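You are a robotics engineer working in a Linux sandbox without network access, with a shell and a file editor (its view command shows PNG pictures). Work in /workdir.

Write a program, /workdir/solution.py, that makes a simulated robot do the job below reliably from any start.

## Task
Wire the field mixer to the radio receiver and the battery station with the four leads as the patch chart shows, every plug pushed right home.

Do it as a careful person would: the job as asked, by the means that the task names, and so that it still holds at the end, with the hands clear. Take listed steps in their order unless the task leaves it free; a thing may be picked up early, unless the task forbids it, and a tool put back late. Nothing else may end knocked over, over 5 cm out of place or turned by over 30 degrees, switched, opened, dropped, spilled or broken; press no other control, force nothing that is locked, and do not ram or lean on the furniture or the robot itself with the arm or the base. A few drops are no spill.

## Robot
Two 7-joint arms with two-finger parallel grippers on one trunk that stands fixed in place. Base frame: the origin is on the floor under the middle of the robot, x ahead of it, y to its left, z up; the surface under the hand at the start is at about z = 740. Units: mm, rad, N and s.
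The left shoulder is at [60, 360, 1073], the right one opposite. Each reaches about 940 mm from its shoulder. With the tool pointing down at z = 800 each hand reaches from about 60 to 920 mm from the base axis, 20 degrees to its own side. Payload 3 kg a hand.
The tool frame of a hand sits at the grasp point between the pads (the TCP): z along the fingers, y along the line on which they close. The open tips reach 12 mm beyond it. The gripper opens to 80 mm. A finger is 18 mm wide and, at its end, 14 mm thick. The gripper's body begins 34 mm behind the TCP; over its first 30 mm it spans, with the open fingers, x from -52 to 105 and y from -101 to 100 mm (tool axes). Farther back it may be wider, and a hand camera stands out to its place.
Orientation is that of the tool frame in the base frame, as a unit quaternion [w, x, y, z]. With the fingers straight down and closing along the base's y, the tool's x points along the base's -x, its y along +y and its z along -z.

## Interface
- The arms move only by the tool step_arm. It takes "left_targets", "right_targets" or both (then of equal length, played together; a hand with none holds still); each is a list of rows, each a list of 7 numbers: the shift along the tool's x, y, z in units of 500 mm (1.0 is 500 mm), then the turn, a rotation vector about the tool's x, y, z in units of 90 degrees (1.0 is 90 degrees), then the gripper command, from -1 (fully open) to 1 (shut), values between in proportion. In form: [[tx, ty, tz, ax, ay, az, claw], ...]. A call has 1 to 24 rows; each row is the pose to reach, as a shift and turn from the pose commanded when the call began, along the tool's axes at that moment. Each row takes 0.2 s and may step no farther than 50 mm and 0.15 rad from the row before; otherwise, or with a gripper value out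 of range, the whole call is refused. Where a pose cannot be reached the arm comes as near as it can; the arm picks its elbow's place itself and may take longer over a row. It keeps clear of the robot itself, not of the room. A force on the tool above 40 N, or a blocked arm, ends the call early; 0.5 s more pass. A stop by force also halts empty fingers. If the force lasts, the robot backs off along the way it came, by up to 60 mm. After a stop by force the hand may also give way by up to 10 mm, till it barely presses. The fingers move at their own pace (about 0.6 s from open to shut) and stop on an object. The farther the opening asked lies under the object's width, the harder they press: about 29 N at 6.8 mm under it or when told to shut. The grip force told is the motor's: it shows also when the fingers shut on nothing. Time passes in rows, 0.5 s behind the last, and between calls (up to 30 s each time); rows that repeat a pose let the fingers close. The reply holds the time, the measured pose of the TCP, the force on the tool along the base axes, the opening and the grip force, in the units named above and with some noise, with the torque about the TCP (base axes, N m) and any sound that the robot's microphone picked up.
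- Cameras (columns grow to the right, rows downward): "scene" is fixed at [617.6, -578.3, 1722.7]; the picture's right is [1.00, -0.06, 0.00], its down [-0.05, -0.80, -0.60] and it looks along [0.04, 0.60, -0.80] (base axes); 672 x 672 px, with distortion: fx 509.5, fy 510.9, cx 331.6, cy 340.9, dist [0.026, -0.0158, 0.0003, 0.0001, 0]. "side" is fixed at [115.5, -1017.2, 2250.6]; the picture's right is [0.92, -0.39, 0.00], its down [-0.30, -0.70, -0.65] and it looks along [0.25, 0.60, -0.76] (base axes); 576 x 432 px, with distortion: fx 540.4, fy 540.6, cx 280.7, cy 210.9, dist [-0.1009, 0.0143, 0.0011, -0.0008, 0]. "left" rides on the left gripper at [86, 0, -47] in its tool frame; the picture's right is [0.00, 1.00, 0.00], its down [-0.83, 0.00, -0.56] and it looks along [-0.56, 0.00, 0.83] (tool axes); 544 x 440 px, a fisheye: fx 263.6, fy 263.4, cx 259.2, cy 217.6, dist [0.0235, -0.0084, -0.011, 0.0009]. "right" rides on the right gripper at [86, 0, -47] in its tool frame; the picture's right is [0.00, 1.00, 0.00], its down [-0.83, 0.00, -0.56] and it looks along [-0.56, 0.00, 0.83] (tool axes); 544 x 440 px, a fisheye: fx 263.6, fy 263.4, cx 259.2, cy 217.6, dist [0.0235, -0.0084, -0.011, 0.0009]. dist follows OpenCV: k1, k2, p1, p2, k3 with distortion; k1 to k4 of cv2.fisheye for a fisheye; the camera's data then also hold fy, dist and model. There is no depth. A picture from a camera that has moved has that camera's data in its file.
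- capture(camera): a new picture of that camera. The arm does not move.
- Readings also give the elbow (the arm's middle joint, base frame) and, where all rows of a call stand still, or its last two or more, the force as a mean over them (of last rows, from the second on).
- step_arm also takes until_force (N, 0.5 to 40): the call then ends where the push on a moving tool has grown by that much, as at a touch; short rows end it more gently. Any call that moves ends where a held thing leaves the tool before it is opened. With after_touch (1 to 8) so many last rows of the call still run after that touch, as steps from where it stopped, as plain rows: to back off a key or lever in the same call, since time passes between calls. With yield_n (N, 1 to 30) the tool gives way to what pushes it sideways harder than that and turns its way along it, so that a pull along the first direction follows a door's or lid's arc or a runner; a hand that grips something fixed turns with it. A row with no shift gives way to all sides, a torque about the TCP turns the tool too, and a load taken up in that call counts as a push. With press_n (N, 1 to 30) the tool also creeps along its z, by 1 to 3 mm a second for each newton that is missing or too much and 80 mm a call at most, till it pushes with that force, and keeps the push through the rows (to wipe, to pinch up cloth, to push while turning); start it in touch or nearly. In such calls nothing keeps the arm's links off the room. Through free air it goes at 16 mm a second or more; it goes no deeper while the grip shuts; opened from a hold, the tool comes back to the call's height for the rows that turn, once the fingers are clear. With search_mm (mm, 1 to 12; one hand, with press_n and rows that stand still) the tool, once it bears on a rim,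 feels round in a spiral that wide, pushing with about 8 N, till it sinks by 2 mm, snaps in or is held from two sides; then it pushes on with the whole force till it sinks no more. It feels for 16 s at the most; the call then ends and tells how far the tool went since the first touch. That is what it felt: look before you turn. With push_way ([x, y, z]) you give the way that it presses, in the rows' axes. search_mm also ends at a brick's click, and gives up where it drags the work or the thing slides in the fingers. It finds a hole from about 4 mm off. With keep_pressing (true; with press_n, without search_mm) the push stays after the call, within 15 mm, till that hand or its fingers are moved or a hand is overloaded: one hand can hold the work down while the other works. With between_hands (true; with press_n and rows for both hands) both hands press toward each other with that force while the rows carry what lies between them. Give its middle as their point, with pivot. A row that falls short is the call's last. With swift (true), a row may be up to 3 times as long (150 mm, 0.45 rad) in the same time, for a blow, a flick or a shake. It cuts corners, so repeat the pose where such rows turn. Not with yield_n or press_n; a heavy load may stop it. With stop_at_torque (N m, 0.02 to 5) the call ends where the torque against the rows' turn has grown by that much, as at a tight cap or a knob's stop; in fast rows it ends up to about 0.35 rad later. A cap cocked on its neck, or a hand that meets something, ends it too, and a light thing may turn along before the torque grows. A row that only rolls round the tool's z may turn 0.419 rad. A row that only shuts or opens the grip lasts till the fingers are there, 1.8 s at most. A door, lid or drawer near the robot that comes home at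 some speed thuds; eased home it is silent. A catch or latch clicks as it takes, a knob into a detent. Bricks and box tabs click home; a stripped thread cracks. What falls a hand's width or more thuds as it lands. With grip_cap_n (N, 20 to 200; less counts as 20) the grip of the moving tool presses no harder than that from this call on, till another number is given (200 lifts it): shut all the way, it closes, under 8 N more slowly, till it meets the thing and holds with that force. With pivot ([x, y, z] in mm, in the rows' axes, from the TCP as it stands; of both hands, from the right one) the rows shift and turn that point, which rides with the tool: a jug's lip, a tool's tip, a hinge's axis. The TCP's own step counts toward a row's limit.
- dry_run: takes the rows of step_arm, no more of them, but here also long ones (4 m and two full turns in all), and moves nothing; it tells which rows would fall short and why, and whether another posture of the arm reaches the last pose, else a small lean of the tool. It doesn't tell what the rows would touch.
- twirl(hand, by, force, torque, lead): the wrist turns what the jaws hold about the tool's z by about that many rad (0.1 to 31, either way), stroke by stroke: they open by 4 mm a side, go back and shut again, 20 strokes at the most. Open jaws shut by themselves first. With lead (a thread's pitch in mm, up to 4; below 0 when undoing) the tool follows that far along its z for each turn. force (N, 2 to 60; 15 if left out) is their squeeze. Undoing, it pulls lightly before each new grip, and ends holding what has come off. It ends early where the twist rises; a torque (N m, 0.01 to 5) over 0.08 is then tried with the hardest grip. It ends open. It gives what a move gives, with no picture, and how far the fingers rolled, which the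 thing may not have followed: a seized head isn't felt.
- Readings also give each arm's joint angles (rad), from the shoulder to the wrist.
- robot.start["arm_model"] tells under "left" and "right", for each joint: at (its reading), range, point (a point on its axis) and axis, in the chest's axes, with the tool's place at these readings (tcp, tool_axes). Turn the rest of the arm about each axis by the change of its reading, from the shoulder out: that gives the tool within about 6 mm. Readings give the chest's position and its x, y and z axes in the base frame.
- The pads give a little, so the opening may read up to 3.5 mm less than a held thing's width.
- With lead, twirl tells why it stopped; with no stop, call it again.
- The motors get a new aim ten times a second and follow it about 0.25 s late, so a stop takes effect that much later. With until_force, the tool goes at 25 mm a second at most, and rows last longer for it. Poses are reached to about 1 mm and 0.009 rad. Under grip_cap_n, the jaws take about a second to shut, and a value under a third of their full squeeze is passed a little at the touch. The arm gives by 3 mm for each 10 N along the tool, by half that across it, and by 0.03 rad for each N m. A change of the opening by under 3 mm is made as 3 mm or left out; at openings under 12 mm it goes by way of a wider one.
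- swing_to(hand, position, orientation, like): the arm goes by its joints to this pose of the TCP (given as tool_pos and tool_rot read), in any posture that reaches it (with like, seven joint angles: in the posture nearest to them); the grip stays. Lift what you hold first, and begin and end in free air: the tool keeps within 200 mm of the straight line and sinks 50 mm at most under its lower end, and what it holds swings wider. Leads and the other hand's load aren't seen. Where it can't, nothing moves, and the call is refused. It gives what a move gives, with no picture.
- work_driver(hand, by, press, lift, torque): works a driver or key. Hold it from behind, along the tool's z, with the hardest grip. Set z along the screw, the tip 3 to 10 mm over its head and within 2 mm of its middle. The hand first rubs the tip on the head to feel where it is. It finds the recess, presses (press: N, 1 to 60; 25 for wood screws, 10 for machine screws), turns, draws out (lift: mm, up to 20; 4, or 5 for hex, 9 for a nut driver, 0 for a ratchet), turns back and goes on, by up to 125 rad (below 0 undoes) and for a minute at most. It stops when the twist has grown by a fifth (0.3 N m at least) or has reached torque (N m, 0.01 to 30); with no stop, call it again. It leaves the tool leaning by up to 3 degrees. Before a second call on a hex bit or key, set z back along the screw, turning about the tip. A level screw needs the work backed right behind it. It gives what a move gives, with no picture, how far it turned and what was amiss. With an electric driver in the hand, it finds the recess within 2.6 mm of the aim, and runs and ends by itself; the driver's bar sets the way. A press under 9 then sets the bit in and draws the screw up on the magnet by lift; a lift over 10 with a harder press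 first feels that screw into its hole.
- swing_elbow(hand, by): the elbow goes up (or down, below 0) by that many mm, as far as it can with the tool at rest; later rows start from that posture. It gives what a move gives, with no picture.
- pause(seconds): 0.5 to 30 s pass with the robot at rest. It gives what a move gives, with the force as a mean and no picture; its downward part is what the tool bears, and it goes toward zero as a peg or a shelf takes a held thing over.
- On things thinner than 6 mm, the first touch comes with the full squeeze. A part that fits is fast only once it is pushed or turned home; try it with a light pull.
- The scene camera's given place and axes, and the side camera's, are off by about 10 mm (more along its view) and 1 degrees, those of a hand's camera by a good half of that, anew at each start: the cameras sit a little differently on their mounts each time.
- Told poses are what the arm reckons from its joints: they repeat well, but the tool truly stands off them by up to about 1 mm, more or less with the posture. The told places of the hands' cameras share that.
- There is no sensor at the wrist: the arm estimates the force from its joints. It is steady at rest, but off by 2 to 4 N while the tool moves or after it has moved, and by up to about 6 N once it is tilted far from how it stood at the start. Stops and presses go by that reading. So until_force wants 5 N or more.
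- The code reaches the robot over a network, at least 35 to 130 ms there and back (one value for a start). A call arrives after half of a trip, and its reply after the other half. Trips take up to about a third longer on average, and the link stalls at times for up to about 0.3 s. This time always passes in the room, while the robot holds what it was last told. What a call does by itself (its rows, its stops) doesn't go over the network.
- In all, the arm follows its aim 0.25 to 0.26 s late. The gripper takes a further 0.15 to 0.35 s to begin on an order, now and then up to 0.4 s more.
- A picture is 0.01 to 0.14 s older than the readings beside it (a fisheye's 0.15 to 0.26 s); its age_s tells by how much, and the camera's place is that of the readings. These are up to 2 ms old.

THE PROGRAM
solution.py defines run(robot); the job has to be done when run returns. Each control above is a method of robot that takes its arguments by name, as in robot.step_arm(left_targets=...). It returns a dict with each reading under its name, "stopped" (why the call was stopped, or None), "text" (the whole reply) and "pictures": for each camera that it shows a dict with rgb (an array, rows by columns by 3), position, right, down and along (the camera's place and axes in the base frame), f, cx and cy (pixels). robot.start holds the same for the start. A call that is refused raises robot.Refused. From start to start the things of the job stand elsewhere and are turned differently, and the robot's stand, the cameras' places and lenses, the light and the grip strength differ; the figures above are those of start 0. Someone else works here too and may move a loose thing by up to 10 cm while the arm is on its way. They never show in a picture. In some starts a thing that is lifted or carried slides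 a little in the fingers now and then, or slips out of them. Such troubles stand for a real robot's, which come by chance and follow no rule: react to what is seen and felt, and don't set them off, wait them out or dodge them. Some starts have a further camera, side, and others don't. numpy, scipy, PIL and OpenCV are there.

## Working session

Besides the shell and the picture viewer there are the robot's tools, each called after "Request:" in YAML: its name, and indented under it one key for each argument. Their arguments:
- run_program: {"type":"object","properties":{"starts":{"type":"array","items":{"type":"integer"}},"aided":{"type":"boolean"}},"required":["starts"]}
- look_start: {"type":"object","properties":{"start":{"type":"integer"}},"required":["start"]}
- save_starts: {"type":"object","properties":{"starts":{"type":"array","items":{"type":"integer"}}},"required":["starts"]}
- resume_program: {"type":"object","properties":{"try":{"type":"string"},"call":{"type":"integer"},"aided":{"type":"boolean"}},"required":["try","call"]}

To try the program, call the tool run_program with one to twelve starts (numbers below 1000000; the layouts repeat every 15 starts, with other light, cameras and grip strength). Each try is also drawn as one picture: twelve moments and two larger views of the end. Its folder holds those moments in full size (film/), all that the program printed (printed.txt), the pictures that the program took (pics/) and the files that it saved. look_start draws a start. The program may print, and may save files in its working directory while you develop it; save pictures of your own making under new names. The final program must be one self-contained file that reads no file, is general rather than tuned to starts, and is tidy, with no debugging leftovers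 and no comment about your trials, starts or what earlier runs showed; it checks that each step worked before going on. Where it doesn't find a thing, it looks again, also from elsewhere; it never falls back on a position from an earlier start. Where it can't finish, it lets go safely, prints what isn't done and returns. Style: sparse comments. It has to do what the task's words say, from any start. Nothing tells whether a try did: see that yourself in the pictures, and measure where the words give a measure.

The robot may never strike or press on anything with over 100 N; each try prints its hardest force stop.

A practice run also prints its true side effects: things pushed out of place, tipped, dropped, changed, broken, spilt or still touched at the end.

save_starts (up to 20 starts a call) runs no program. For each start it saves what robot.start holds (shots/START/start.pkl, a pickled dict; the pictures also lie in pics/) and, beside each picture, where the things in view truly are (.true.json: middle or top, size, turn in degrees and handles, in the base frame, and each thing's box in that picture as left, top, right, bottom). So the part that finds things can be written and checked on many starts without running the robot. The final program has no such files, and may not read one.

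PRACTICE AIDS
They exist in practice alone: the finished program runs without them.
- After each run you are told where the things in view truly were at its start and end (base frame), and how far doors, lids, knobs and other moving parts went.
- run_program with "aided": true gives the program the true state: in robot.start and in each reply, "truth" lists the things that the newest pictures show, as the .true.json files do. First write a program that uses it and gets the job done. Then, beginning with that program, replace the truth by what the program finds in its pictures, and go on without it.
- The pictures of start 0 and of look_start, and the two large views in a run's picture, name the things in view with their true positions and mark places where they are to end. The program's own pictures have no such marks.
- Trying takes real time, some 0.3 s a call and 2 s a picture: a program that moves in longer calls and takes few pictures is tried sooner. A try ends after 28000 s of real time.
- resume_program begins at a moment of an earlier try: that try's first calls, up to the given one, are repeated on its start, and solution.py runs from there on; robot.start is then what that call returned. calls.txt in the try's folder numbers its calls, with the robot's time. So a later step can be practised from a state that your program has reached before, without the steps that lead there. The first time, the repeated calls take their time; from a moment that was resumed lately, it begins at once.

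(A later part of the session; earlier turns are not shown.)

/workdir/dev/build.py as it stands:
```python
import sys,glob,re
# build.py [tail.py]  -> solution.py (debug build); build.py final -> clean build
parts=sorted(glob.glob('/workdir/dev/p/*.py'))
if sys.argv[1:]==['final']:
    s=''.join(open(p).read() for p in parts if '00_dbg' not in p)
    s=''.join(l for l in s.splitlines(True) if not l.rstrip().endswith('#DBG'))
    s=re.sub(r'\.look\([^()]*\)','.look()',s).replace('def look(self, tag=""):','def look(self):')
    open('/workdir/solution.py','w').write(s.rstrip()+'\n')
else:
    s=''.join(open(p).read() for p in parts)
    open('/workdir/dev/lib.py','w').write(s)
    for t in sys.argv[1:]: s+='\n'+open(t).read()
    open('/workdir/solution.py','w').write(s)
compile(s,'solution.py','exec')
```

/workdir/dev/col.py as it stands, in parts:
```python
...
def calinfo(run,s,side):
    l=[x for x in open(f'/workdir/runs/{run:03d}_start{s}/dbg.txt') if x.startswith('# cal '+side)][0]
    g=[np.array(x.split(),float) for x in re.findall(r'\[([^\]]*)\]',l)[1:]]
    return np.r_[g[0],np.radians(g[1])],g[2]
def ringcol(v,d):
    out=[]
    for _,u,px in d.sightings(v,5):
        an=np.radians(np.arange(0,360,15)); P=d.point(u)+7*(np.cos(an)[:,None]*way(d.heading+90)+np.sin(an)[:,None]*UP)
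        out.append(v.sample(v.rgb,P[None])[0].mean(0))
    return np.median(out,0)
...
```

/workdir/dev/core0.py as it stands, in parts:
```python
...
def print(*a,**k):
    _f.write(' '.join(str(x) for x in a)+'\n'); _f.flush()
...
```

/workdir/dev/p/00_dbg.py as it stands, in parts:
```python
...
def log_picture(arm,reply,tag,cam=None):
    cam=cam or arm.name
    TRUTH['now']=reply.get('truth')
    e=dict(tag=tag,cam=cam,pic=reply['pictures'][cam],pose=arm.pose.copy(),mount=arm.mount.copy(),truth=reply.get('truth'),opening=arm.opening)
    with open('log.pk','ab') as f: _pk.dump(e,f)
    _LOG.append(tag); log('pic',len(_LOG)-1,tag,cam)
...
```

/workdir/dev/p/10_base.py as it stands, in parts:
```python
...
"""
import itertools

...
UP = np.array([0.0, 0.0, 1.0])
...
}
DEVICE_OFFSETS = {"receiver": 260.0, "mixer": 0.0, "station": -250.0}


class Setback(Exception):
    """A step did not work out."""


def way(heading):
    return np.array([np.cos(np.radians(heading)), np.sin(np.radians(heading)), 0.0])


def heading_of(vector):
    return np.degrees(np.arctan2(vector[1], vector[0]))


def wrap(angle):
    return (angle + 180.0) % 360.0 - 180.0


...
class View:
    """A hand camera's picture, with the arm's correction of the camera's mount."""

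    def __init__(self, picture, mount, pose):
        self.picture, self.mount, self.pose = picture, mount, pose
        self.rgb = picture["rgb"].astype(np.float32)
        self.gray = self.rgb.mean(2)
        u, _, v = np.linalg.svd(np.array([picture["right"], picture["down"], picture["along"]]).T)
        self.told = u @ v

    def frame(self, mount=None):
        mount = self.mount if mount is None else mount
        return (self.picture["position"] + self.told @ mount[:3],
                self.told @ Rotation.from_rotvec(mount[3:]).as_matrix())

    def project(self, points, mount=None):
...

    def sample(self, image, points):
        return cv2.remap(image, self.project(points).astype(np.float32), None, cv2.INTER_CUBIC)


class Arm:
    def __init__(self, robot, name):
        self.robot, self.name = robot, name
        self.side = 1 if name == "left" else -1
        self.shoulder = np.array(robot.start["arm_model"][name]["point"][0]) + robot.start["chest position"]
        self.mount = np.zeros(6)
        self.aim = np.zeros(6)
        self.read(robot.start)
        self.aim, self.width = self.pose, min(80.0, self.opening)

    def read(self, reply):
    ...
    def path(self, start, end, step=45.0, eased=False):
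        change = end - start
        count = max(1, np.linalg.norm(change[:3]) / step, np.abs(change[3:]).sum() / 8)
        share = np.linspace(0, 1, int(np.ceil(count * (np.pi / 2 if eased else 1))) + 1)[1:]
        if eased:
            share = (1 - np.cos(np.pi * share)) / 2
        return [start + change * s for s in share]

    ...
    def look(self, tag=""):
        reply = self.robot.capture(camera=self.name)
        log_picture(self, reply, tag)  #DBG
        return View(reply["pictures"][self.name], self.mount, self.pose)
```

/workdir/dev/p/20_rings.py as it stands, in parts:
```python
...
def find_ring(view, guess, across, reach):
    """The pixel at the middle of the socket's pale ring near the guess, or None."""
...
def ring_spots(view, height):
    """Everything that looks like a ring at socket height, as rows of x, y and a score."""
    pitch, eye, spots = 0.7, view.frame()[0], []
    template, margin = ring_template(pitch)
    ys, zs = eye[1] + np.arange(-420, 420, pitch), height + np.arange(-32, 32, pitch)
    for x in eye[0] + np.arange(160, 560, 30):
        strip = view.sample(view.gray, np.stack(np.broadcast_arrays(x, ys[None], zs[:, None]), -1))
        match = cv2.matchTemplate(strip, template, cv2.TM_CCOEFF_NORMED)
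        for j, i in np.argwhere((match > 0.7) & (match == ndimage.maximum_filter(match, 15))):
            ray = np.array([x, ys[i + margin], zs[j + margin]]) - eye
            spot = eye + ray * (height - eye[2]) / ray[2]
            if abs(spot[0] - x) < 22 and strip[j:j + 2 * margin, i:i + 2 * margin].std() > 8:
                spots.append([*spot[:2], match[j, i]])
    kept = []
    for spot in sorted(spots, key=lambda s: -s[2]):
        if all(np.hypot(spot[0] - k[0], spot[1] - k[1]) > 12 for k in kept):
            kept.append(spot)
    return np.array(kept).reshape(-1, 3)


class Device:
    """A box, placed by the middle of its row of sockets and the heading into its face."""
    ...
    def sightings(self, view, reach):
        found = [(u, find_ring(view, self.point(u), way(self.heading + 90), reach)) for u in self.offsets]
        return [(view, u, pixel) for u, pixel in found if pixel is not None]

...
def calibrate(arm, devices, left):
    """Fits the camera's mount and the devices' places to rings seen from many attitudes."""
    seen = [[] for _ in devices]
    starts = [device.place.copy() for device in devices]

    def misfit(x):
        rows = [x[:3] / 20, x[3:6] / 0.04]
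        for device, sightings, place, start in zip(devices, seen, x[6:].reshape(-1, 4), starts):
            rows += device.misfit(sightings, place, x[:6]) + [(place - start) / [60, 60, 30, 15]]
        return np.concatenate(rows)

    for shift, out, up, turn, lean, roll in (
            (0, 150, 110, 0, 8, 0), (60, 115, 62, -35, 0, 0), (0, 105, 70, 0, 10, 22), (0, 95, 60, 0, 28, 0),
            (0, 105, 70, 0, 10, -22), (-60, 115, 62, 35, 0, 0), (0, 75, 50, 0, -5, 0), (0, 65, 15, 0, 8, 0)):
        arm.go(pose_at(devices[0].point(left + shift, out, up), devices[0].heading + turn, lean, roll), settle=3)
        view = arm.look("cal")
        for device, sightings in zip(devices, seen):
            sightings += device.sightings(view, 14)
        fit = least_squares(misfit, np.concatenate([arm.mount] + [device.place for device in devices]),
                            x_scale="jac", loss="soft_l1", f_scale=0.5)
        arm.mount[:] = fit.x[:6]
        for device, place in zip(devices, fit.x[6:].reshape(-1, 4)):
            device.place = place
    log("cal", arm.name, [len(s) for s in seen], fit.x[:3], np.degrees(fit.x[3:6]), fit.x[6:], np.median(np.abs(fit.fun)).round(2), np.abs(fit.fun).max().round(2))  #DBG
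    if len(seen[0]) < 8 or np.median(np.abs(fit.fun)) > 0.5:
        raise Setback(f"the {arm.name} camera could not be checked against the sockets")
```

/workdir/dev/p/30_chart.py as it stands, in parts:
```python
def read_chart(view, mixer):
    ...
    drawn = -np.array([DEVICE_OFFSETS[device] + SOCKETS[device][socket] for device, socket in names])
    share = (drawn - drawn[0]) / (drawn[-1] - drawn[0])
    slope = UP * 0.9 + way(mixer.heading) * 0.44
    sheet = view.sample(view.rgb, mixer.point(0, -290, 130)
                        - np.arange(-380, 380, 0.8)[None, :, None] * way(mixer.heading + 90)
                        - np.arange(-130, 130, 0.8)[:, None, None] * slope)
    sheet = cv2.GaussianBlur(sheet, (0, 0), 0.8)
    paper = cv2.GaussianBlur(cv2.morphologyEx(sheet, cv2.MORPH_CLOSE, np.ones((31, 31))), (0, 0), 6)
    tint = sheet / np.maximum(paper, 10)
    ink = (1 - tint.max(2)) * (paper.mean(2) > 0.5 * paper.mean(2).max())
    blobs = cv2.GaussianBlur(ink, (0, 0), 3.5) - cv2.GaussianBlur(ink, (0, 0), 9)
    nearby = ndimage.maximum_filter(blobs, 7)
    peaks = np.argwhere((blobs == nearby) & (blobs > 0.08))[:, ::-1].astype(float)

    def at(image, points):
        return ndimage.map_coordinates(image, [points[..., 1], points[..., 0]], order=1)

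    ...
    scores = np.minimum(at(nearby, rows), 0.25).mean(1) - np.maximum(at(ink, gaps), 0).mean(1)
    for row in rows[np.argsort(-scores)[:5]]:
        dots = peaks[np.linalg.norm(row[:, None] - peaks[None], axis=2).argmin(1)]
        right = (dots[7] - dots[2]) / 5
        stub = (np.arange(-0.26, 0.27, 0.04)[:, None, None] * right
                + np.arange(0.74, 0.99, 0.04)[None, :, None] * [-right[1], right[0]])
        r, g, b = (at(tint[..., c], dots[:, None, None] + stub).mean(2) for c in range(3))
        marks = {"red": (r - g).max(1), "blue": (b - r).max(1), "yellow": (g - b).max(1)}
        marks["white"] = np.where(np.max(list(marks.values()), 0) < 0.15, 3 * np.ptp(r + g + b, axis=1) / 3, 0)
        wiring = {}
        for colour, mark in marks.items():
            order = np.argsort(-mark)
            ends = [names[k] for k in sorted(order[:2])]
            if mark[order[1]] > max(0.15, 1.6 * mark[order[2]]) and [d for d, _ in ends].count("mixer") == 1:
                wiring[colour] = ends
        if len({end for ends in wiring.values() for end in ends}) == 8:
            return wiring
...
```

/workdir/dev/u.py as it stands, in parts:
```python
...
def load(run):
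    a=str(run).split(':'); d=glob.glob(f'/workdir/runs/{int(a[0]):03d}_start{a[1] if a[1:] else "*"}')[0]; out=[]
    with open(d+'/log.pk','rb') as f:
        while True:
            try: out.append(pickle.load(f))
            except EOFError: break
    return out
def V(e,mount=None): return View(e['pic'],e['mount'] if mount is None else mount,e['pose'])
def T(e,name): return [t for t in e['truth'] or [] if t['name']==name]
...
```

View /workdir/dev/a.png

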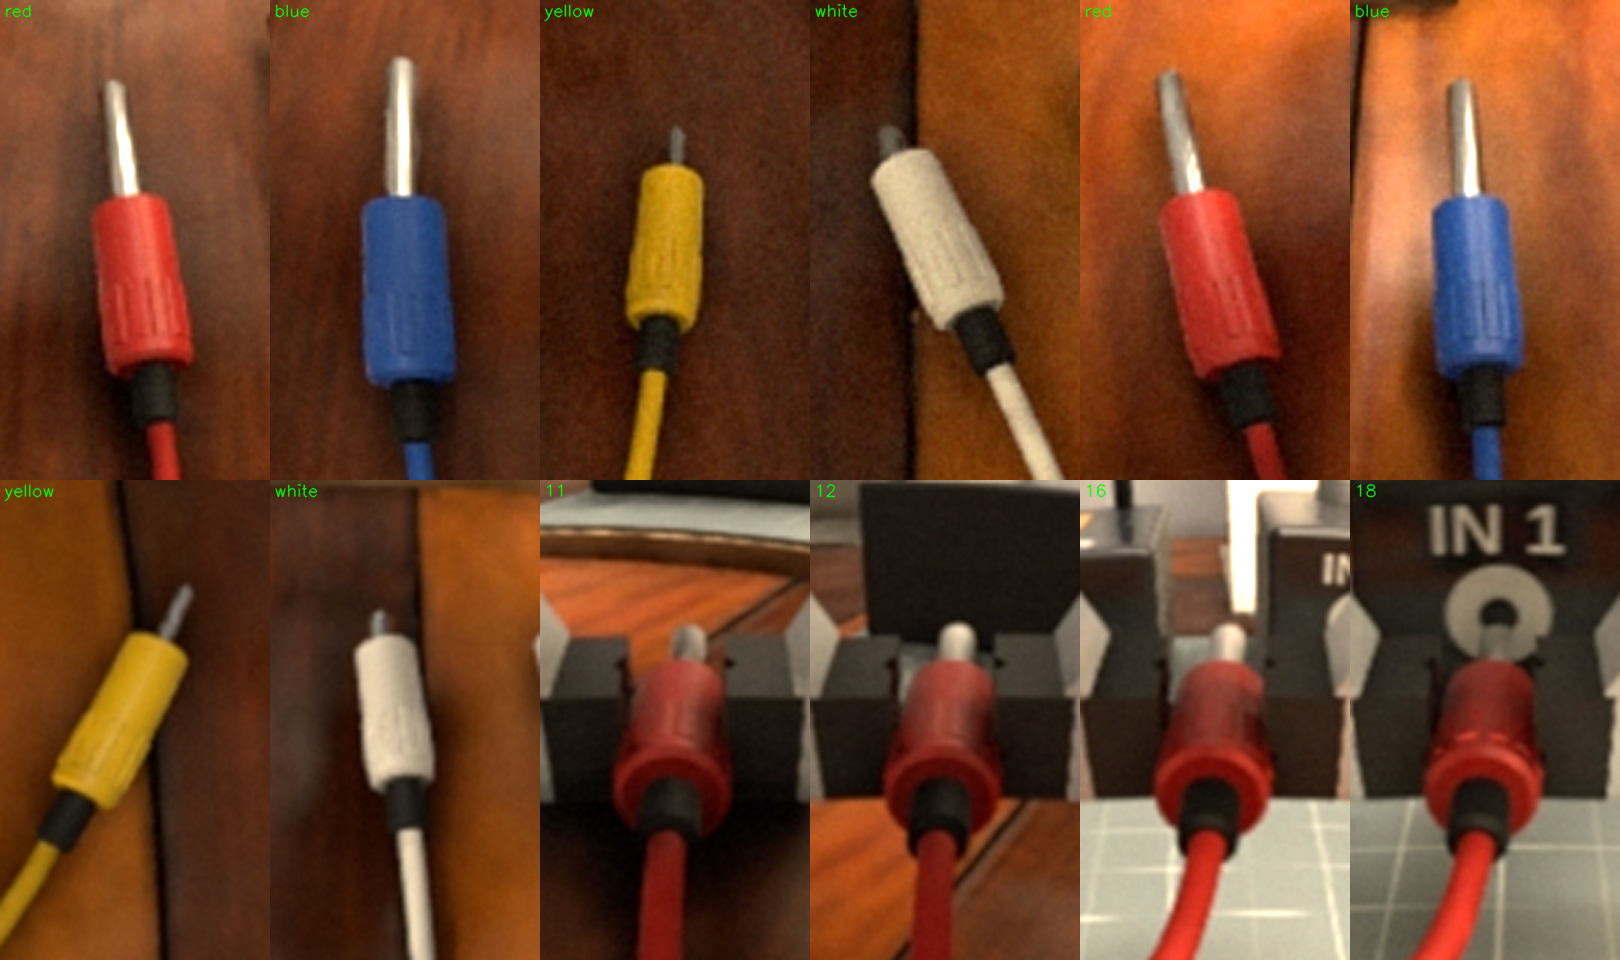

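```bash
cd /workdir; python - <<'E'
s=open('/workdir/dev/p/10_base.py').read()
s=s.replace('''DEVICE_OFFSETS = {"receiver": 260.0, "mixer": 0.0, "station": -250.0}
''','''DEVICE_OFFSETS = {"receiver": 260.0, "mixer": 0.0, "station": -250.0}

# Barrel radius, pin radius, pin length, and the mix of red, green and blue that shows the colour best.
Kind = collections.namedtuple("Kind", "radius pin_radius pin mix")
KINDS = {
    "red": Kind(7.0, 3.2, 30.0, (1.7, -4.25, 2.55)),
    "blue": Kind(7.0, 3.2, 30.0, (0.0, -2.2, 2.2)),
    "yellow": Kind(6.0, 1.75, 14.0, (-1.0, 2.4, -1.4)),
    "white": Kind(6.0, 2.75, 10.0, (0.0, 0.0, 0.6)),
}
BARREL, BOOT, BOOT_RADIUS = 30.0, 10.0, 3.5
''').replace('import itertools','import collections\nimport itertools')
s=s.replace('''    def __init__(self, picture, mount, pose):
        self.picture, self.mount, self.pose = picture, mount, pose
        self.rgb = picture["rgb"].astype(np.float32)
''','''    def __init__(self, picture, mount, white, pose):
        self.picture, self.mount, self.pose = picture, mount, pose
        self.rgb = (picture["rgb"] / white).astype(np.float32)
''')
s=s.replace('''    def sample(self, image, points):''','''    def amount(self, colour):
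        return np.maximum(self.rgb @ np.float32(KINDS[colour].mix), 0)

    def sample(self, image, points):''')
s=s.replace("self.mount = np.zeros(6)\n","self.mount, self.white = np.zeros(6), np.full(3, 105.0)\n").replace("self.mount, self.pose)","self.mount, self.white, self.pose)")
open('/workdir/dev/p/10_base.py','w').write(s)
s=open('/workdir/dev/p/20_rings.py').read()
s=s.replace(".std() > 8",".std() > 0.07")
s=s.replace('''        found = [(u, find_ring(view, self.point(u), way(self.heading + 90), reach)) for u in self.offsets]
''','''        eye = view.frame()[0]
        found = [(u, find_ring(view, self.point(u), way(self.heading + 90), reach)) for u in self.offsets
                 if abs(wrap(heading_of(self.point(u) - eye) - self.heading)) < 55]
''')
s=s.replace('''    if len(seen[0]) < 8 or np.median(np.abs(fit.fun)) > 0.5:
        raise Setback(f"the {arm.name} camera could not be checked against the sockets")
''','''    if len(seen[0]) < 8 or np.median(np.abs(fit.fun)) > 0.5:
        raise Setback(f"the {arm.name} camera could not be checked against the sockets")
    band = np.array([way(angle) for angle in range(0, 360, 20)])[None, :, :2] @ [way(devices[0].heading + 90), UP]
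    arm.white = np.median([view.sample(view.picture["rgb"], devices[0].point(u) + 7 * band)[0].mean(0)
                           for view, u, _ in seen[0]], 0)
''')
open('/workdir/dev/p/20_rings.py','w').write(s)
s=open('/workdir/dev/p/30_chart.py').read()
s=s.replace("np.maximum(paper, 10)","np.maximum(paper, 0.1)").replace("3 * np.ptp(r + g + b, axis=1) / 3","np.ptp(r + g + b, axis=1)")
open('/workdir/dev/p/30_chart.py','w').write(s)
s=open('/workdir/dev/p/00_dbg.py').read()
s=s.replace("mount=arm.mount.copy(),","mount=arm.mount.copy(),white=arm.white.copy(),")
open('/workdir/dev/p/00_dbg.py','w').write(s)
s=open('/workdir/dev/u.py').read()
s=s.replace("def V(e,mount=None): return View(e['pic'],e['mount'] if mount is None else mount,e['pose'])","def V(e,mount=None,white=None): return View(e['pic'],e['mount'] if mount is None else mount,e.get('white',1.) if white is None else white,e['pose'])")
open('/workdir/dev/u.py','w').write(s)
E
cat > dev/p/40_plugs.py <<'E'
class Plug:
    """A plug, placed by the front of its barrel, its heading and how steeply it points up."""

    def __init__(self, colour, place):
        self.colour, self.kind, self.place = colour, KINDS[colour], np.array(place, float)

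    @property
    def heading(self):
        return self.place[3]

    @property
    def axis(self):
        pitch = np.radians(self.place[4])
        return way(self.heading) * np.cos(pitch) + UP * np.sin(pitch)

    def point(self, along):
        return self.place[:3] + self.axis * along


def barrel_scores(view, colour, centres, headings):
    """How much each centre and heading looks like a coloured barrel with a dark boot and a cable."""
    radius, amount = KINDS[colour].radius, cv2.GaussianBlur(view.amount(colour), (0, 0), 0.6)
    ahead = np.array([way(h) for h in headings])
    left = np.cross(UP, ahead)

    def patch(image, alongs, lefts):
        steps = np.array(list(itertools.product(alongs, lefts)), float)
        points = centres[:, None] + steps[None, :, :1] * ahead[:, None] + steps[None, :, 1:] * left[:, None]
        return view.sample(image, points).reshape(len(centres), len(alongs), len(lefts))

    barrel = patch(amount, (-12, -6, 0, 6, 12), (-0.55 * radius, 0, 0.55 * radius))
    level = (barrel.mean((1, 2)) + barrel.mean(2).min(1) + barrel.mean(1).min(1)) / 3
    flanks = patch(amount, (-12, -6, 0, 6, 12), (-radius - 4, radius + 4)).mean((1, 2))
    ends = patch(amount, (-19.5, 19.5), (-5.5, 5.5)).mean((1, 2))
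    boot = patch(view.rgb.max(2), (-19, -21.5), (-1, 1)).mean((1, 2)) / np.maximum(
        patch(view.rgb.max(2), (-8, 0, 8), (0,)).mean((1, 2)), 0.05)
    cable = patch(amount, (-29, -32, -35), (-4, -2, 0, 2, 4))
    cable = (cable.max(2) - np.median(cable, 2).clip(None, flanks[:, None])).mean(1)
    shape = (level - (flanks + ends) / 2) / (level + 0.08)
    return shape * np.clip(1.25 - boot, 0, 1) * np.clip(0.35 + 1.3 * cable / (level + 0.08), 0.35, 1)


def spot_plugs(view, colour, surface):
    """Plugs of that colour lying in view; surface gives the height of what lies under a point."""
    kind, (eye, axes) = KINDS[colour], view.frame()
    grid = np.arange(-380.0, 380.0, 2.0)
    level = surface(eye - [300, 0, 0]) + kind.radius
    floor = np.stack(np.broadcast_arrays(eye[0] + grid[:, None], eye[1] + grid[None], level), -1)
    rays = (floor - eye) / np.linalg.norm(floor - eye, axis=2, keepdims=True)
    clear = ((rays @ axes[:, 2] > 0.62) & (rays[..., 2] < -0.5)
             & (rays @ axes[:, 1] < 0.36 * (rays @ axes[:, 2])))
    amount = view.sample(view.amount(colour), floor)
    blobs = (cv2.GaussianBlur(amount, (0, 0), 2.5) - cv2.GaussianBlur(amount, (0, 0), 7)) * clear
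    peaks = np.argwhere((blobs == ndimage.maximum_filter(blobs, 7)) & (blobs > 0.04))
    peaks = peaks[np.argsort(-blobs[tuple(peaks.T)])][:25]
    found = []
    for i, j in peaks:
        centre, heading, score = floor[i, j], 0.0, 0.0
        for shifts, turns in ((np.arange(-9, 10, 3), np.arange(0, 360, 12)), (np.arange(-2, 3), np.arange(-9, 10, 3))):
            tries = np.array(list(itertools.product(shifts, shifts, [0], turns)), float) + [*centre, heading]
            scores = barrel_scores(view, colour, tries[:, :3], tries[:, 3])
            (*centre, heading), score = tries[scores.argmax()], scores.max()
        centre = eye + (centre - eye) * (surface(centre) + kind.radius - eye[2]) / (level - eye[2])
        found.append((score, Plug(colour, [*(centre + way(heading) * BARREL / 2), wrap(heading), 0])))
    kept = []
    for score, plug in sorted(found, key=lambda f: -f[0]):
        plug.score = score  #DBG
        if score > 0.15 and all(np.linalg.norm(plug.point(-15) - k.point(-15)) > 11 for k in kept):
            kept.append(plug)
    return kept


def outline(plug, eye, swell=0.0):
    """Points on the edge of the barrel's colour as the eye sees it, each with a step off the barrel."""
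    axis, radius = plug.axis, plug.kind.radius + swell
    sight = eye - plug.point(-BARREL / 2)
    toward = sight - axis * (sight @ axis)
    toward /= np.linalg.norm(toward)
    beside = np.cross(axis, toward)
    points, steps = [], []

    def arc(along, size, angles, out):
        for angle in np.radians(angles):
            spoke = toward * np.cos(angle) + beside * np.sin(angle)
            points.append(plug.point(along) + spoke * size)
            steps.append(out(spoke))

    for along in np.linspace(-BARREL + 3, -3, 7):
        arc(along, radius, (-87, 87), lambda spoke: spoke)
    for along, outward, stem in ((0, axis, plug.kind.pin_radius), (-BARREL, -axis, BOOT_RADIUS)):
        facing = (eye - plug.point(along)) @ outward / np.linalg.norm(eye - plug.point(along))
        if facing > 0.15:
            arc(along, stem, (-50, -25, 0, 25, 50), lambda spoke: -spoke + outward * 0)
            arc(along, radius - 0.4, (-125, -110, -95, 95, 110, 125), lambda spoke: spoke + outward * 0.2)
        else:
            arc(along - np.sign(along + 1) * 0.3, radius - 0.4, np.linspace(-60, 60, 9), lambda spoke: spoke * 0.5 + outward)
    return np.array(points), np.array(steps)


def fit_plug(views, guess, slack, swell=0.0, reaches=(3.5, 2.0, 1.4)):
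    """Fits a plug to the colour edges in the views; slack says how far each number may be off the guess.

    Slack goes along, across and up (mm), then heading and pitch. Returns the plug and its share of good edges.
    """
    basis = np.eye(5)
    basis[:2, :2] = np.array([way(guess.heading)[:2], way(guess.heading + 90)[:2]]).T
    amounts = [cv2.GaussianBlur(view.amount(guess.colour), (0, 0), 0.5) for view in views]

    def placed(x):
        plug = Plug(guess.colour, guess.place + basis @ (x * slack))
        plug.place[:3] += (plug.axis - guess.axis) * BARREL / 2
        return plug

    x = np.zeros(5)
    for reach in reaches:
        targets = []
        for view, amount in zip(views, amounts):
            eye = view.frame()[0]
            points, steps = outline(placed(x), eye, swell)
            pixels = view.project(points)
            normals = view.project(points + 0.2 * steps) - pixels
            normals /= np.linalg.norm(normals, axis=1, keepdims=True)
            span = np.linspace(-1, 1, 41) * max(2.5, reach * view.picture["f"] / np.linalg.norm(points.mean(0) - eye))
            line = (pixels[:, None] + normals[:, None] * span[:, None]).astype(np.float32)
            fall = np.maximum(-np.diff(cv2.remap(amount, line, None, cv2.INTER_CUBIC)), 0)
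            strength = fall.sum(1)
            near_peak = np.abs(span[1:] - span[1:][fall.argmax(1), None]) < 2.5
            fall = np.maximum(fall - 0.4 * fall.max(1, keepdims=True), 0) * near_peak
            shift = fall @ (span[1:] + span[:-1]) / 2 / (fall.sum(1) + 1e-9)
            weight = np.clip(strength / (0.6 * np.median(strength) + 0.02), 0, 1) ** 2
            targets.append((view, eye, normals, pixels + normals * shift[:, None], weight))

        def misfit(x):
            return np.concatenate([((view.project(outline(placed(x), eye, swell)[0]) - edge) * normals).sum(1) * weight
                                   for view, eye, normals, edge, weight in targets])

        count = len(misfit(x))
        x = least_squares(lambda x: np.concatenate([np.sign(m := misfit(x)) * np.sqrt(np.log1p((m / (0.3 * reach)) ** 2)) * 0.3 * reach / 0.5, x]), x, x_scale=1 / np.array(slack).clip(1, None), max_nfev=12).x
    weights = np.concatenate([target[-1] for target in targets])
    return placed(x), np.mean((np.abs(misfit(x)) < 1.0) & (weights > 0.25))


E
python dev/build.py; cat > /tmp/a.py <<'E'
import sys; sys.path.insert(0,'dev')
from col import *
import time
for s in (16,18,20,24,27,29):
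    L=load(f'10:{s}')
    for side,kc,ks,cols in (('left',3,(1,14,15),('red','blue')),('right',16,(0,25,26),('yellow','white'))):
        m,pl=calinfo(10,s,side)
        w=ringcol(V(L[kc],m),Device('mixer',pl[:4] if side=='left' else pl[4:8]))
        for k in ks:
            if k>=len(L): continue
            e=L[k]; v=V(e,m,w)
            for c in cols:
                t0=time.time(); ps=spot_plugs(v,c,lambda p:740); out=[]
                for p in ps:
                    cen=p.point((p.kind.pin-40)/2); ts=T(e,c+' plug')
                    d=min([np.linalg.norm(cen-t['centre']) for t in ts]+[999])
                    out.append(f"{p.score:.2f}:{d:.1f}" if d<9 else f"[{p.score:.2f} @{cen[:2].round()}]")
                print(s,k,c,len(T(e,c+' plug')),*out,f'{time.time()-t0:.1f}s')
E
python /tmp/a.py
```

```text
16 1 red 2 [0.78 @[581. 666.]] [0.74 @[629. 694.]] [0.68 @[575. 728.]] 0.59:1.4 [0.58 @[697. 781.]] 0.56:0.4 [0.53 @[659. 777.]] [0.42 @[564. 768.]] [0.38 @[566. 874.]] [0.38 @[556. 888.]] [0.36 @[547. 808.]] [0.33 @[615. 752.]] [0.31 @[635. 874.]] [0.31 @[523. 870.]] [0.30 @[635. 883.]] [0.30 @[554. 795.]] [0.30 @[583. 838.]] [0.28 @[650. 819.]] [0.27 @[645. 840.]] [0.25 @[674. 927.]] [0.25 @[689. 834.]] [0.21 @[684. 868.]] [0.19 @[688. 870.]] 2.0s
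16 1 blue 2 0.92:2.2 0.91:1.1 [0.75 @[575. 728.]] [0.68 @[615. 755.]] [0.40 @[598. 805.]] [0.37 @[597. 809.]] [0.36 @[574. 862.]] [0.35 @[548. 808.]] [0.35 @[538. 827.]] [0.32 @[562. 779.]] [0.32 @[523. 870.]] [0.32 @[559. 887.]] [0.20 @[679. 701.]] [0.19 @[523. 865.]] [0.19 @[714. 710.]] 1.1s
16 14 red 2 0.83:1.7 0.83:2.9 [0.81 @[626. 693.]] [0.75 @[581. 663.]] [0.58 @[577. 728.]] [0.52 @[655. 774.]] [0.45 @[567. 780.]] [0.43 @[653. 806.]] [0.42 @[691. 807.]] [0.40 @[597. 818.]] [0.39 @[617. 750.]] [0.35 @[575. 742.]] [0.21 @[742. 633.]] 1.3s
16 14 blue 2 0.90:2.9 0.87:3.3 [0.69 @[613. 753.]] [0.64 @[579. 727.]] [0.55 @[616. 755.]] [0.51 @[598. 816.]] [0.50 @[566. 782.]] [0.43 @[574. 743.]] 0.6s
16 15 red 2 [0.84 @[580. 666.]] 0.81:0.3 [0.79 @[629. 696.]] 0.78:1.4 [0.62 @[617. 756.]] [0.59 @[575. 726.]] [0.39 @[569. 754.]] [0.29 @[570. 574.]] [0.17 @[741. 630.]] 1.1s
16 15 blue 2 0.91:2.0 0.90:0.9 [0.72 @[619. 754.]] [0.67 @[575. 725.]] [0.48 @[569. 757.]] [0.17 @[586. 597.]] 0.5s
16 0 yellow 2 [0.76 @[ 923. -312.]] [0.76 @[ 882. -300.]] 0.75:0.7 0.63:2.8 [0.54 @[ 870. -330.]] [0.44 @[ 905. -365.]] [0.42 @[ 883. -447.]] [0.42 @[ 893. -417.]] [0.42 @[ 900. -392.]] [0.41 @[ 864. -350.]] [0.39 @[ 844. -415.]] [0.38 @[ 857. -374.]] [0.29 @[ 840. -429.]] [0.27 @[ 733. -218.]] [0.17 @[ 748. -308.]] [0.16 @[ 832. -205.]] [0.15 @[ 830. -335.]] 1.6s
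16 0 white 2 0.85:1.5 0.83:0.5 [0.63 @[ 739. -346.]] [0.62 @[ 777. -328.]] [0.45 @[785.  26.]] [0.38 @[787.  66.]] [0.36 @[ 778. -451.]] [0.35 @[782. -23.]] [0.35 @[ 768. -430.]] [0.33 @[ 819. -432.]] [0.32 @[ 795. -370.]] [0.32 @[ 784. -347.]] [0.31 @[ 789. -470.]] [0.29 @[ 830. -453.]] [0.29 @[ 750. -379.]] [0.28 @[783.  10.]] 1.6s
16 25 yellow 2 0.92:1.0 0.92:0.7 [0.79 @[ 923. -314.]] [0.78 @[ 880. -301.]] [0.64 @[ 911. -348.]] [0.64 @[ 869. -342.]] [0.25 @[ 839. -313.]] [0.24 @[ 697. -191.]] [0.21 @[ 745. -214.]] [0.19 @[ 849. -268.]] [0.16 @[ 849. -248.]] 0.9s
16 25 white 2 0.80:1.1 0.77:2.1 [0.45 @[ 787. -348.]] [0.23 @[ 839. -348.]] [0.18 @[ 822. -183.]] 0.6s
16 26 yellow 2 [0.83 @[ 882. -299.]] 0.80:4.1 [0.55 @[ 870. -329.]] [0.24 @[ 784. -401.]] [0.23 @[ 843. -308.]] [0.22 @[ 734. -222.]] [0.21 @[ 749. -396.]] [0.19 @[ 834. -349.]] [0.19 @[ 745. -311.]] [0.18 @[ 724. -347.]] 0.7s
16 26 white 2 0.83:2.4 0.82:1.5 [0.64 @[ 737. -346.]] [0.40 @[ 800. -386.]] [0.39 @[ 765. -399.]] [0.39 @[ 786. -352.]] [0.36 @[ 747. -370.]] 0.6s
18 1 red 2 [0.88 @[431. 711.]] [0.83 @[470. 698.]] 0.76:2.4 0.72:1.4 [0.72 @[489. 756.]] [0.70 @[449. 768.]] [0.61 @[662. 846.]] [0.54 @[620. 844.]] [0.34 @[457. 795.]] [0.32 @[472. 848.]] [0.32 @[504. 799.]] [0.30 @[511. 821.]] [0.27 @[657. 916.]] [0.26 @[617. 891.]] [0.26 @[661. 866.]] [0.26 @[658. 941.]] [0.25 @[505. 911.]] [0.25 @[656. 980.]] [0.25 @[613. 909.]] [0.22 @[651. 992.]] 2.0s
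18 1 blue 2 0.92:2.8 0.92:2.8 [0.69 @[490. 755.]] [0.64 @[449. 768.]] [0.39 @[534. 899.]] [0.35 @[457. 794.]] [0.34 @[520. 848.]] [0.33 @[452. 780.]] [0.30 @[509. 817.]] [0.28 @[504. 800.]] [0.28 @[473. 852.]] [0.22 @[509. 909.]] [0.18 @[624. 764.]] [0.18 @[672. 763.]] 1.2s
18 14 red 2 0.85:3.5 0.82:3.4 [0.65 @[466. 692.]] [0.64 @[445. 766.]] [0.59 @[663. 846.]] [0.57 @[490. 756.]] [0.56 @[425. 707.]] [0.55 @[620. 844.]] [0.45 @[472. 821.]] [0.42 @[536. 877.]] [0.38 @[617. 878.]] [0.37 @[506. 795.]] [0.36 @[662. 879.]] [0.35 @[491. 755.]] 1.2s
18 14 blue 2 0.80:4.0 0.73:4.3 [0.71 @[490. 756.]] [0.68 @[451. 769.]] [0.52 @[470. 816.]] [0.50 @[537. 880.]] [0.48 @[496. 767.]] [0.43 @[507. 797.]] 0.6s
18 15 red 2 [0.83 @[430. 708.]] [0.82 @[469. 696.]] [0.62 @[489. 756.]] [0.61 @[450. 770.]] [0.44 @[509. 815.]] [0.38 @[461. 804.]] [0.31 @[423. 620.]] 0.7s
18 15 blue 2 0.91:3.2 0.91:3.1 [0.67 @[489. 754.]] [0.49 @[509. 815.]] [0.45 @[459. 800.]] 0.4s
18 0 yellow 2 0.90:3.5 0.88:4.4 [0.80 @[ 847. -223.]] [0.70 @[ 812. -199.]] [0.48 @[ 816. -270.]] [0.45 @[ 840. -234.]] [0.45 @[ 794. -313.]] [0.42 @[ 798. -216.]] [0.40 @[ 760. -278.]] [0.35 @[ 785. -236.]] [0.35 @[ 730. -327.]] [0.34 @[ 746. -297.]] [0.34 @[ 763. -350.]] [0.16 @[ 701. -253.]] 1.3s
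18 0 white 2 0.80:1.1 0.80:2.0 [0.54 @[ 752. -222.]] [0.51 @[ 714. -248.]] [0.47 @[ 814. -315.]] [0.42 @[ 826. -332.]] [0.41 @[754.  76.]] [0.40 @[ 759. -322.]] [0.40 @[ 796. -284.]] [0.38 @[ 836. -349.]] [0.38 @[ 789. -358.]] [0.34 @[ 766. -243.]] [0.34 @[ 734. -281.]] [0.25 @[ 955. -264.]] [0.23 @[ 956. -358.]] [0.18 @[ 810. -103.]] 2.0s
20 1 red 2 [0.87 @[412. 694.]] [0.87 @[448. 715.]] 0.80:0.3 0.77:1.6 [0.72 @[378. 745.]] [0.57 @[655. 796.]] [0.56 @[613. 792.]] [0.45 @[337. 808.]] [0.45 @[404. 783.]] [0.41 @[396. 797.]] [0.35 @[332. 893.]] [0.34 @[656. 798.]] [0.32 @[648. 857.]] [0.32 @[359. 856.]] [0.32 @[608. 819.]] [0.29 @[641. 918.]] [0.29 @[595. 892.]] [0.28 @[602. 861.]] [0.27 @[397. 524.]] [0.27 @[594. 935.]] [0.26 @[645. 880.]] [0.25 @[645. 875.]] [0.24 @[635. 940.]] 2.1s
20 1 blue 2 0.91:1.4 0.91:2.0 [0.69 @[377. 746.]] [0.54 @[404. 785.]] [0.46 @[402. 785.]] [0.43 @[340. 803.]] [0.39 @[381. 821.]] [0.37 @[336. 892.]] [0.32 @[360. 855.]] [0.23 @[622. 717.]] [0.22 @[668. 723.]] 1.1s
20 14 red 2 0.87:1.4 0.84:2.9 [0.59 @[442. 712.]] [0.55 @[613. 792.]] [0.55 @[655. 800.]] [0.50 @[608. 823.]] [0.40 @[651. 827.]] [0.22 @[690. 685.]] [0.18 @[697. 707.]] 1.0s
20 14 blue 2 [0.70 @[439. 712.]] 0.1s
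20 15 red 2 [0.86 @[448. 715.]] [0.85 @[411. 693.]] [0.65 @[376. 747.]] [0.60 @[415. 768.]] [0.56 @[370. 757.]] [0.51 @[346. 795.]] [0.44 @[402. 785.]] 0.9s
20 15 blue 2 0.91:3.0 0.90:2.9 [0.67 @[377. 747.]] [0.61 @[370. 757.]] [0.54 @[347. 794.]] [0.47 @[402. 785.]] [0.17 @[543. 662.]] 0.6s
20 0 yellow 2 0.84:2.4 [0.76 @[ 849. -236.]] 0.75:1.0 [0.73 @[ 805. -230.]] [0.46 @[ 824. -314.]] [0.40 @[ 829. -289.]] [0.39 @[ 806. -371.]] [0.36 @[ 794. -255.]] [0.34 @[ 761. -369.]] [0.34 @[ 767. -340.]] [0.29 @[ 799. -383.]] [0.28 @[ 781. -295.]] 2.0s
20 0 white 2 0.81:1.3 0.79:2.3 [0.65 @[ 731. -238.]] [0.62 @[ 770. -246.]] [0.35 @[ 724. -372.]] [0.31 @[ 766. -397.]] [0.29 @[ 767. -369.]] [0.29 @[ 723. -337.]] [0.28 @[ 727. -309.]] [0.27 @[712.  50.]] [0.25 @[ 768. -312.]] [0.22 @[ 934. -274.]] [0.20 @[ 736. -408.]] [0.18 @[884.  33.]] [0.16 @[770. -76.]] [0.16 @[ 930. -368.]] [0.15 @[ 988. -261.]] 2.0s
24 1 red 2 [0.86 @[540. 588.]] [0.80 @[498. 590.]] 0.76:2.4 [0.64 @[542. 651.]] 0.62:2.2 [0.57 @[676. 750.]] [0.56 @[714. 771.]] [0.48 @[499. 653.]] [0.42 @[547. 759.]] [0.36 @[499. 745.]] [0.35 @[620. 843.]] [0.34 @[500. 668.]] [0.32 @[700. 794.]] [0.31 @[674. 755.]] [0.30 @[545. 805.]] [0.30 @[546. 728.]] [0.29 @[543. 673.]] [0.29 @[667. 864.]] [0.28 @[683. 830.]] [0.28 @[511. 803.]] [0.27 @[631. 903.]] [0.25 @[647. 805.]] [0.25 @[544. 692.]] [0.24 @[502. 693.]] 2.0s
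24 1 blue 2 0.93:3.1 0.93:2.2 [0.71 @[542. 650.]] [0.68 @[499. 653.]] [0.39 @[547. 756.]] [0.38 @[545. 736.]] [0.37 @[499. 657.]] [0.37 @[500. 733.]] [0.37 @[499. 745.]] [0.34 @[546. 727.]] [0.34 @[547. 801.]] [0.32 @[544. 710.]] [0.30 @[511. 803.]] 1.3s
24 14 red 2 0.82:3.6 0.81:3.6 [0.57 @[543. 651.]] [0.54 @[680. 753.]] [0.53 @[713. 772.]] [0.49 @[534. 588.]] [0.48 @[502. 650.]] [0.46 @[709. 786.]] [0.40 @[657. 792.]] [0.39 @[550. 691.]] [0.33 @[546. 661.]] [0.17 @[751. 663.]] 1.1s
24 14 blue 2 [0.72 @[544. 651.]] 0.63:5.2 [0.53 @[502. 650.]] [0.51 @[550. 687.]] [0.49 @[550. 688.]] 0.5s
24 15 red 2 [0.88 @[539. 587.]] [0.83 @[496. 591.]] [0.62 @[499. 652.]] [0.57 @[542. 651.]] [0.38 @[499. 676.]] [0.36 @[494. 501.]] [0.35 @[541. 684.]] [0.25 @[447. 492.]] [0.18 @[531. 486.]] 0.9s
24 15 blue 2 0.92:4.5 0.91:3.4 [0.68 @[499. 654.]] [0.67 @[542. 650.]] [0.49 @[544. 684.]] [0.43 @[499. 679.]] 0.6s
24 0 yellow 2 [0.79 @[ 869. -336.]] 0.78:1.8 0.77:1.2 [0.66 @[ 829. -323.]] [0.48 @[ 854. -383.]] [0.45 @[ 848. -420.]] [0.33 @[ 789. -472.]] [0.32 @[ 813. -371.]] [0.32 @[ 793. -438.]] [0.31 @[ 843. -441.]] [0.28 @[ 805. -399.]] [0.18 @[ 830. -476.]] 1.4s
24 0 white 2 0.81:0.7 0.79:0.7 [0.59 @[ 752. -275.]] [0.58 @[ 793. -282.]] [0.35 @[846.  55.]] [0.33 @[844.   5.]] [0.33 @[ 782. -347.]] [0.33 @[803. -10.]] [0.31 @[802.  74.]] [0.30 @[ 734. -352.]] [0.30 @[ 774. -390.]] [0.28 @[ 748. -292.]] [0.28 @[ 790. -299.]] [0.26 @[ 773. -411.]] [0.26 @[846.  37.]] [0.26 @[ 740. -330.]] [0.21 @[ 947. -363.]] [0.20 @[ 947. -257.]] [0.20 @[ 882. -153.]] 1.7s
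27 1 red 2 [0.89 @[507. 757.]] [0.80 @[550. 760.]] [0.69 @[503. 819.]] [0.62 @[690. 838.]] 0.61:1.6 [0.56 @[546. 819.]] [0.54 @[731. 852.]] 0.41:3.0 [0.34 @[681. 860.]] [0.33 @[670. 884.]] [0.32 @[533. 972.]] [0.32 @[499. 889.]] [0.32 @[649. 933.]] [0.31 @[544. 847.]] [0.29 @[543. 863.]] [0.28 @[540. 919.]] [0.25 @[499. 969.]] [0.25 @[712. 901.]] [0.25 @[639. 976.]] [0.23 @[734. 846.]] [0.23 @[698. 944.]] [0.19 @[678. 987.]] 1.5s
27 1 blue 2 0.93:1.3 0.91:1.1 [0.71 @[546. 819.]] [0.47 @[504. 807.]] [0.40 @[535. 969.]] [0.38 @[543. 864.]] [0.38 @[544. 861.]] [0.36 @[561. 724.]] [0.36 @[781. 482.]] [0.35 @[540. 919.]] [0.35 @[494. 915.]] [0.31 @[497. 892.]] [0.28 @[511. 972.]] [0.25 @[782. 574.]] [0.24 @[777. 408.]] [0.20 @[779. 678.]] [0.16 @[759. 787.]] [0.16 @[781. 438.]] 1.4s
27 14 red 2 0.80:3.6 0.77:2.8 [0.70 @[547. 756.]] [0.56 @[691. 840.]] [0.47 @[734. 850.]] [0.41 @[681. 865.]] [0.38 @[777. 707.]] [0.37 @[726. 865.]] [0.23 @[748. 719.]] [0.19 @[569. 708.]] 0.8s
27 14 blue 2 0.78:4.5 [0.32 @[704. 681.]] 0.2s
27 15 red 2 [0.82 @[506. 754.]] [0.79 @[549. 757.]] [0.52 @[545. 818.]] [0.51 @[501. 839.]] [0.45 @[546. 845.]] [0.17 @[539. 723.]] [0.17 @[677. 720.]] 0.8s
27 15 blue 2 0.92:1.9 0.91:1.9 [0.67 @[547. 821.]] [0.56 @[543. 844.]] [0.49 @[501. 837.]] [0.23 @[517. 680.]] 0.4s
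27 0 yellow 2 0.87:1.7 0.85:2.1 [0.79 @[ 740. -215.]] [0.71 @[ 779. -270.]] [0.62 @[ 654. -323.]] [0.43 @[ 685. -290.]] [0.42 @[ 707. -349.]] [0.39 @[ 665. -368.]] [0.37 @[ 647. -331.]] [0.36 @[ 744. -315.]] [0.36 @[ 696. -281.]] [0.34 @[ 754. -303.]] [0.29 @[ 652. -361.]] 0.9s
27 0 white 2 0.79:2.9 0.76:2.1 [0.55 @[ 707. -214.]] [0.45 @[ 676. -335.]] [0.43 @[ 672. -300.]] [0.34 @[ 717. -306.]] [0.34 @[ 683. -366.]] [0.34 @[ 670. -243.]] [0.31 @[ 713. -257.]] [0.30 @[717.  82.]] [0.28 @[ 709. -235.]] [0.18 @[ 721. -368.]] [0.15 @[ 969. -369.]] 1.5s
27 25 yellow 2 0.88:3.6 0.88:3.8 [0.69 @[ 739. -214.]] [0.64 @[ 778. -271.]] [0.60 @[ 727. -236.]] [0.53 @[ 700. -274.]] 0.4s
27 25 white 2 0.81:5.2 0.81:4.5 [0.52 @[ 704. -214.]] [0.41 @[ 713. -270.]] [0.40 @[ 672. -281.]] [0.35 @[777. -83.]] [0.24 @[ 796. -269.]] [0.21 @[ 670. -244.]] 1.0s
27 26 yellow 2 0.88:2.9 0.87:2.4 [0.74 @[ 739. -215.]] [0.56 @[ 727. -233.]] [0.52 @[ 701. -271.]] 0.3s
27 26 white 2 0.83:4.0 0.80:2.8 [0.61 @[ 665. -214.]] [0.53 @[ 704. -212.]] [0.38 @[ 670. -270.]] [0.38 @[ 713. -276.]] [0.27 @[ 810. -227.]] [0.20 @[679. -82.]] [0.18 @[656. -80.]] 1.4s
29 1 red 2 [0.87 @[419. 738.]] [0.86 @[460. 734.]] 0.64:0.9 [0.62 @[425. 798.]] [0.54 @[737. 759.]] 0.54:1.5 [0.43 @[468. 788.]] [0.33 @[433. 879.]] [0.33 @[431. 845.]] [0.33 @[478. 874.]] [0.32 @[435. 907.]] [0.30 @[693. 778.]] [0.30 @[484. 920.]] [0.27 @[473. 837.]] [0.26 @[480. 946.]] [0.25 @[690. 829.]] [0.24 @[686. 879.]] [0.24 @[735. 836.]] [0.24 @[736. 776.]] [0.23 @[735. 873.]] [0.21 @[686. 874.]] [0.18 @[728. 910.]] 1.9s
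29 1 blue 2 0.91:0.9 0.91:2.3 [0.63 @[425. 800.]] [0.43 @[468. 788.]] [0.41 @[772. 486.]] [0.41 @[770. 425.]] [0.35 @[773. 517.]] [0.33 @[433. 879.]] [0.33 @[478. 875.]] [0.31 @[483. 943.]] [0.31 @[431. 845.]] [0.29 @[434. 909.]] [0.29 @[773. 395.]] [0.28 @[483. 915.]] [0.27 @[773. 368.]] [0.27 @[731. 688.]] [0.24 @[772. 368.]] [0.24 @[432. 829.]] [0.24 @[473. 837.]] [0.18 @[696. 685.]] 1.6s
29 14 red 2 0.83:1.5 0.77:3.2 [0.56 @[738. 763.]] [0.55 @[696. 759.]] [0.42 @[738. 792.]] [0.29 @[695. 789.]] [0.25 @[675. 592.]] [0.23 @[726. 598.]] 0.7s
29 14 blue 2 [0.16 @[506. 632.]] [0.15 @[783. 634.]] 0.2s
29 15 red 2 [0.83 @[463. 733.]] [0.83 @[418. 739.]] [0.46 @[473. 833.]] [0.43 @[470. 822.]] [0.32 @[429. 829.]] [0.24 @[394. 637.]] [0.22 @[454. 614.]] 0.6s
29 15 blue 2 0.91:1.1 0.90:0.3 [0.65 @[426. 801.]] [0.46 @[473. 829.]] [0.43 @[470. 815.]] [0.38 @[432. 828.]] [0.20 @[514. 631.]] 0.5s
29 0 yellow 2 0.87:0.9 0.86:1.0 [0.83 @[ 859. -254.]] [0.80 @[ 818. -258.]] [0.57 @[ 818. -300.]] [0.55 @[ 860. -282.]] [0.53 @[ 868. -327.]] [0.51 @[ 824. -371.]] [0.50 @[ 824. -344.]] [0.49 @[ 832. -407.]] [0.47 @[ 871. -359.]] [0.47 @[ 819. -272.]] [0.44 @[ 870. -404.]] [0.25 @[ 749. -250.]] [0.19 @[ 784. -287.]] [0.16 @[ 743. -179.]] [0.16 @[ 956. -326.]] [0.15 @[ 681. -440.]] 2.0s
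29 0 white 2 0.81:1.2 0.81:1.1 [0.63 @[ 762. -282.]] [0.59 @[ 721. -276.]] [0.47 @[725.  22.]] [0.44 @[ 700. -420.]] [0.41 @[ 718. -296.]] [0.38 @[ 701. -379.]] [0.37 @[ 703. -363.]] [0.36 @[724.  46.]] [0.36 @[ 756. -331.]] [0.34 @[ 749. -378.]] [0.26 @[ 856. -201.]] [0.19 @[ 763. -454.]] [0.17 @[879.  -3.]] 1.7s
```

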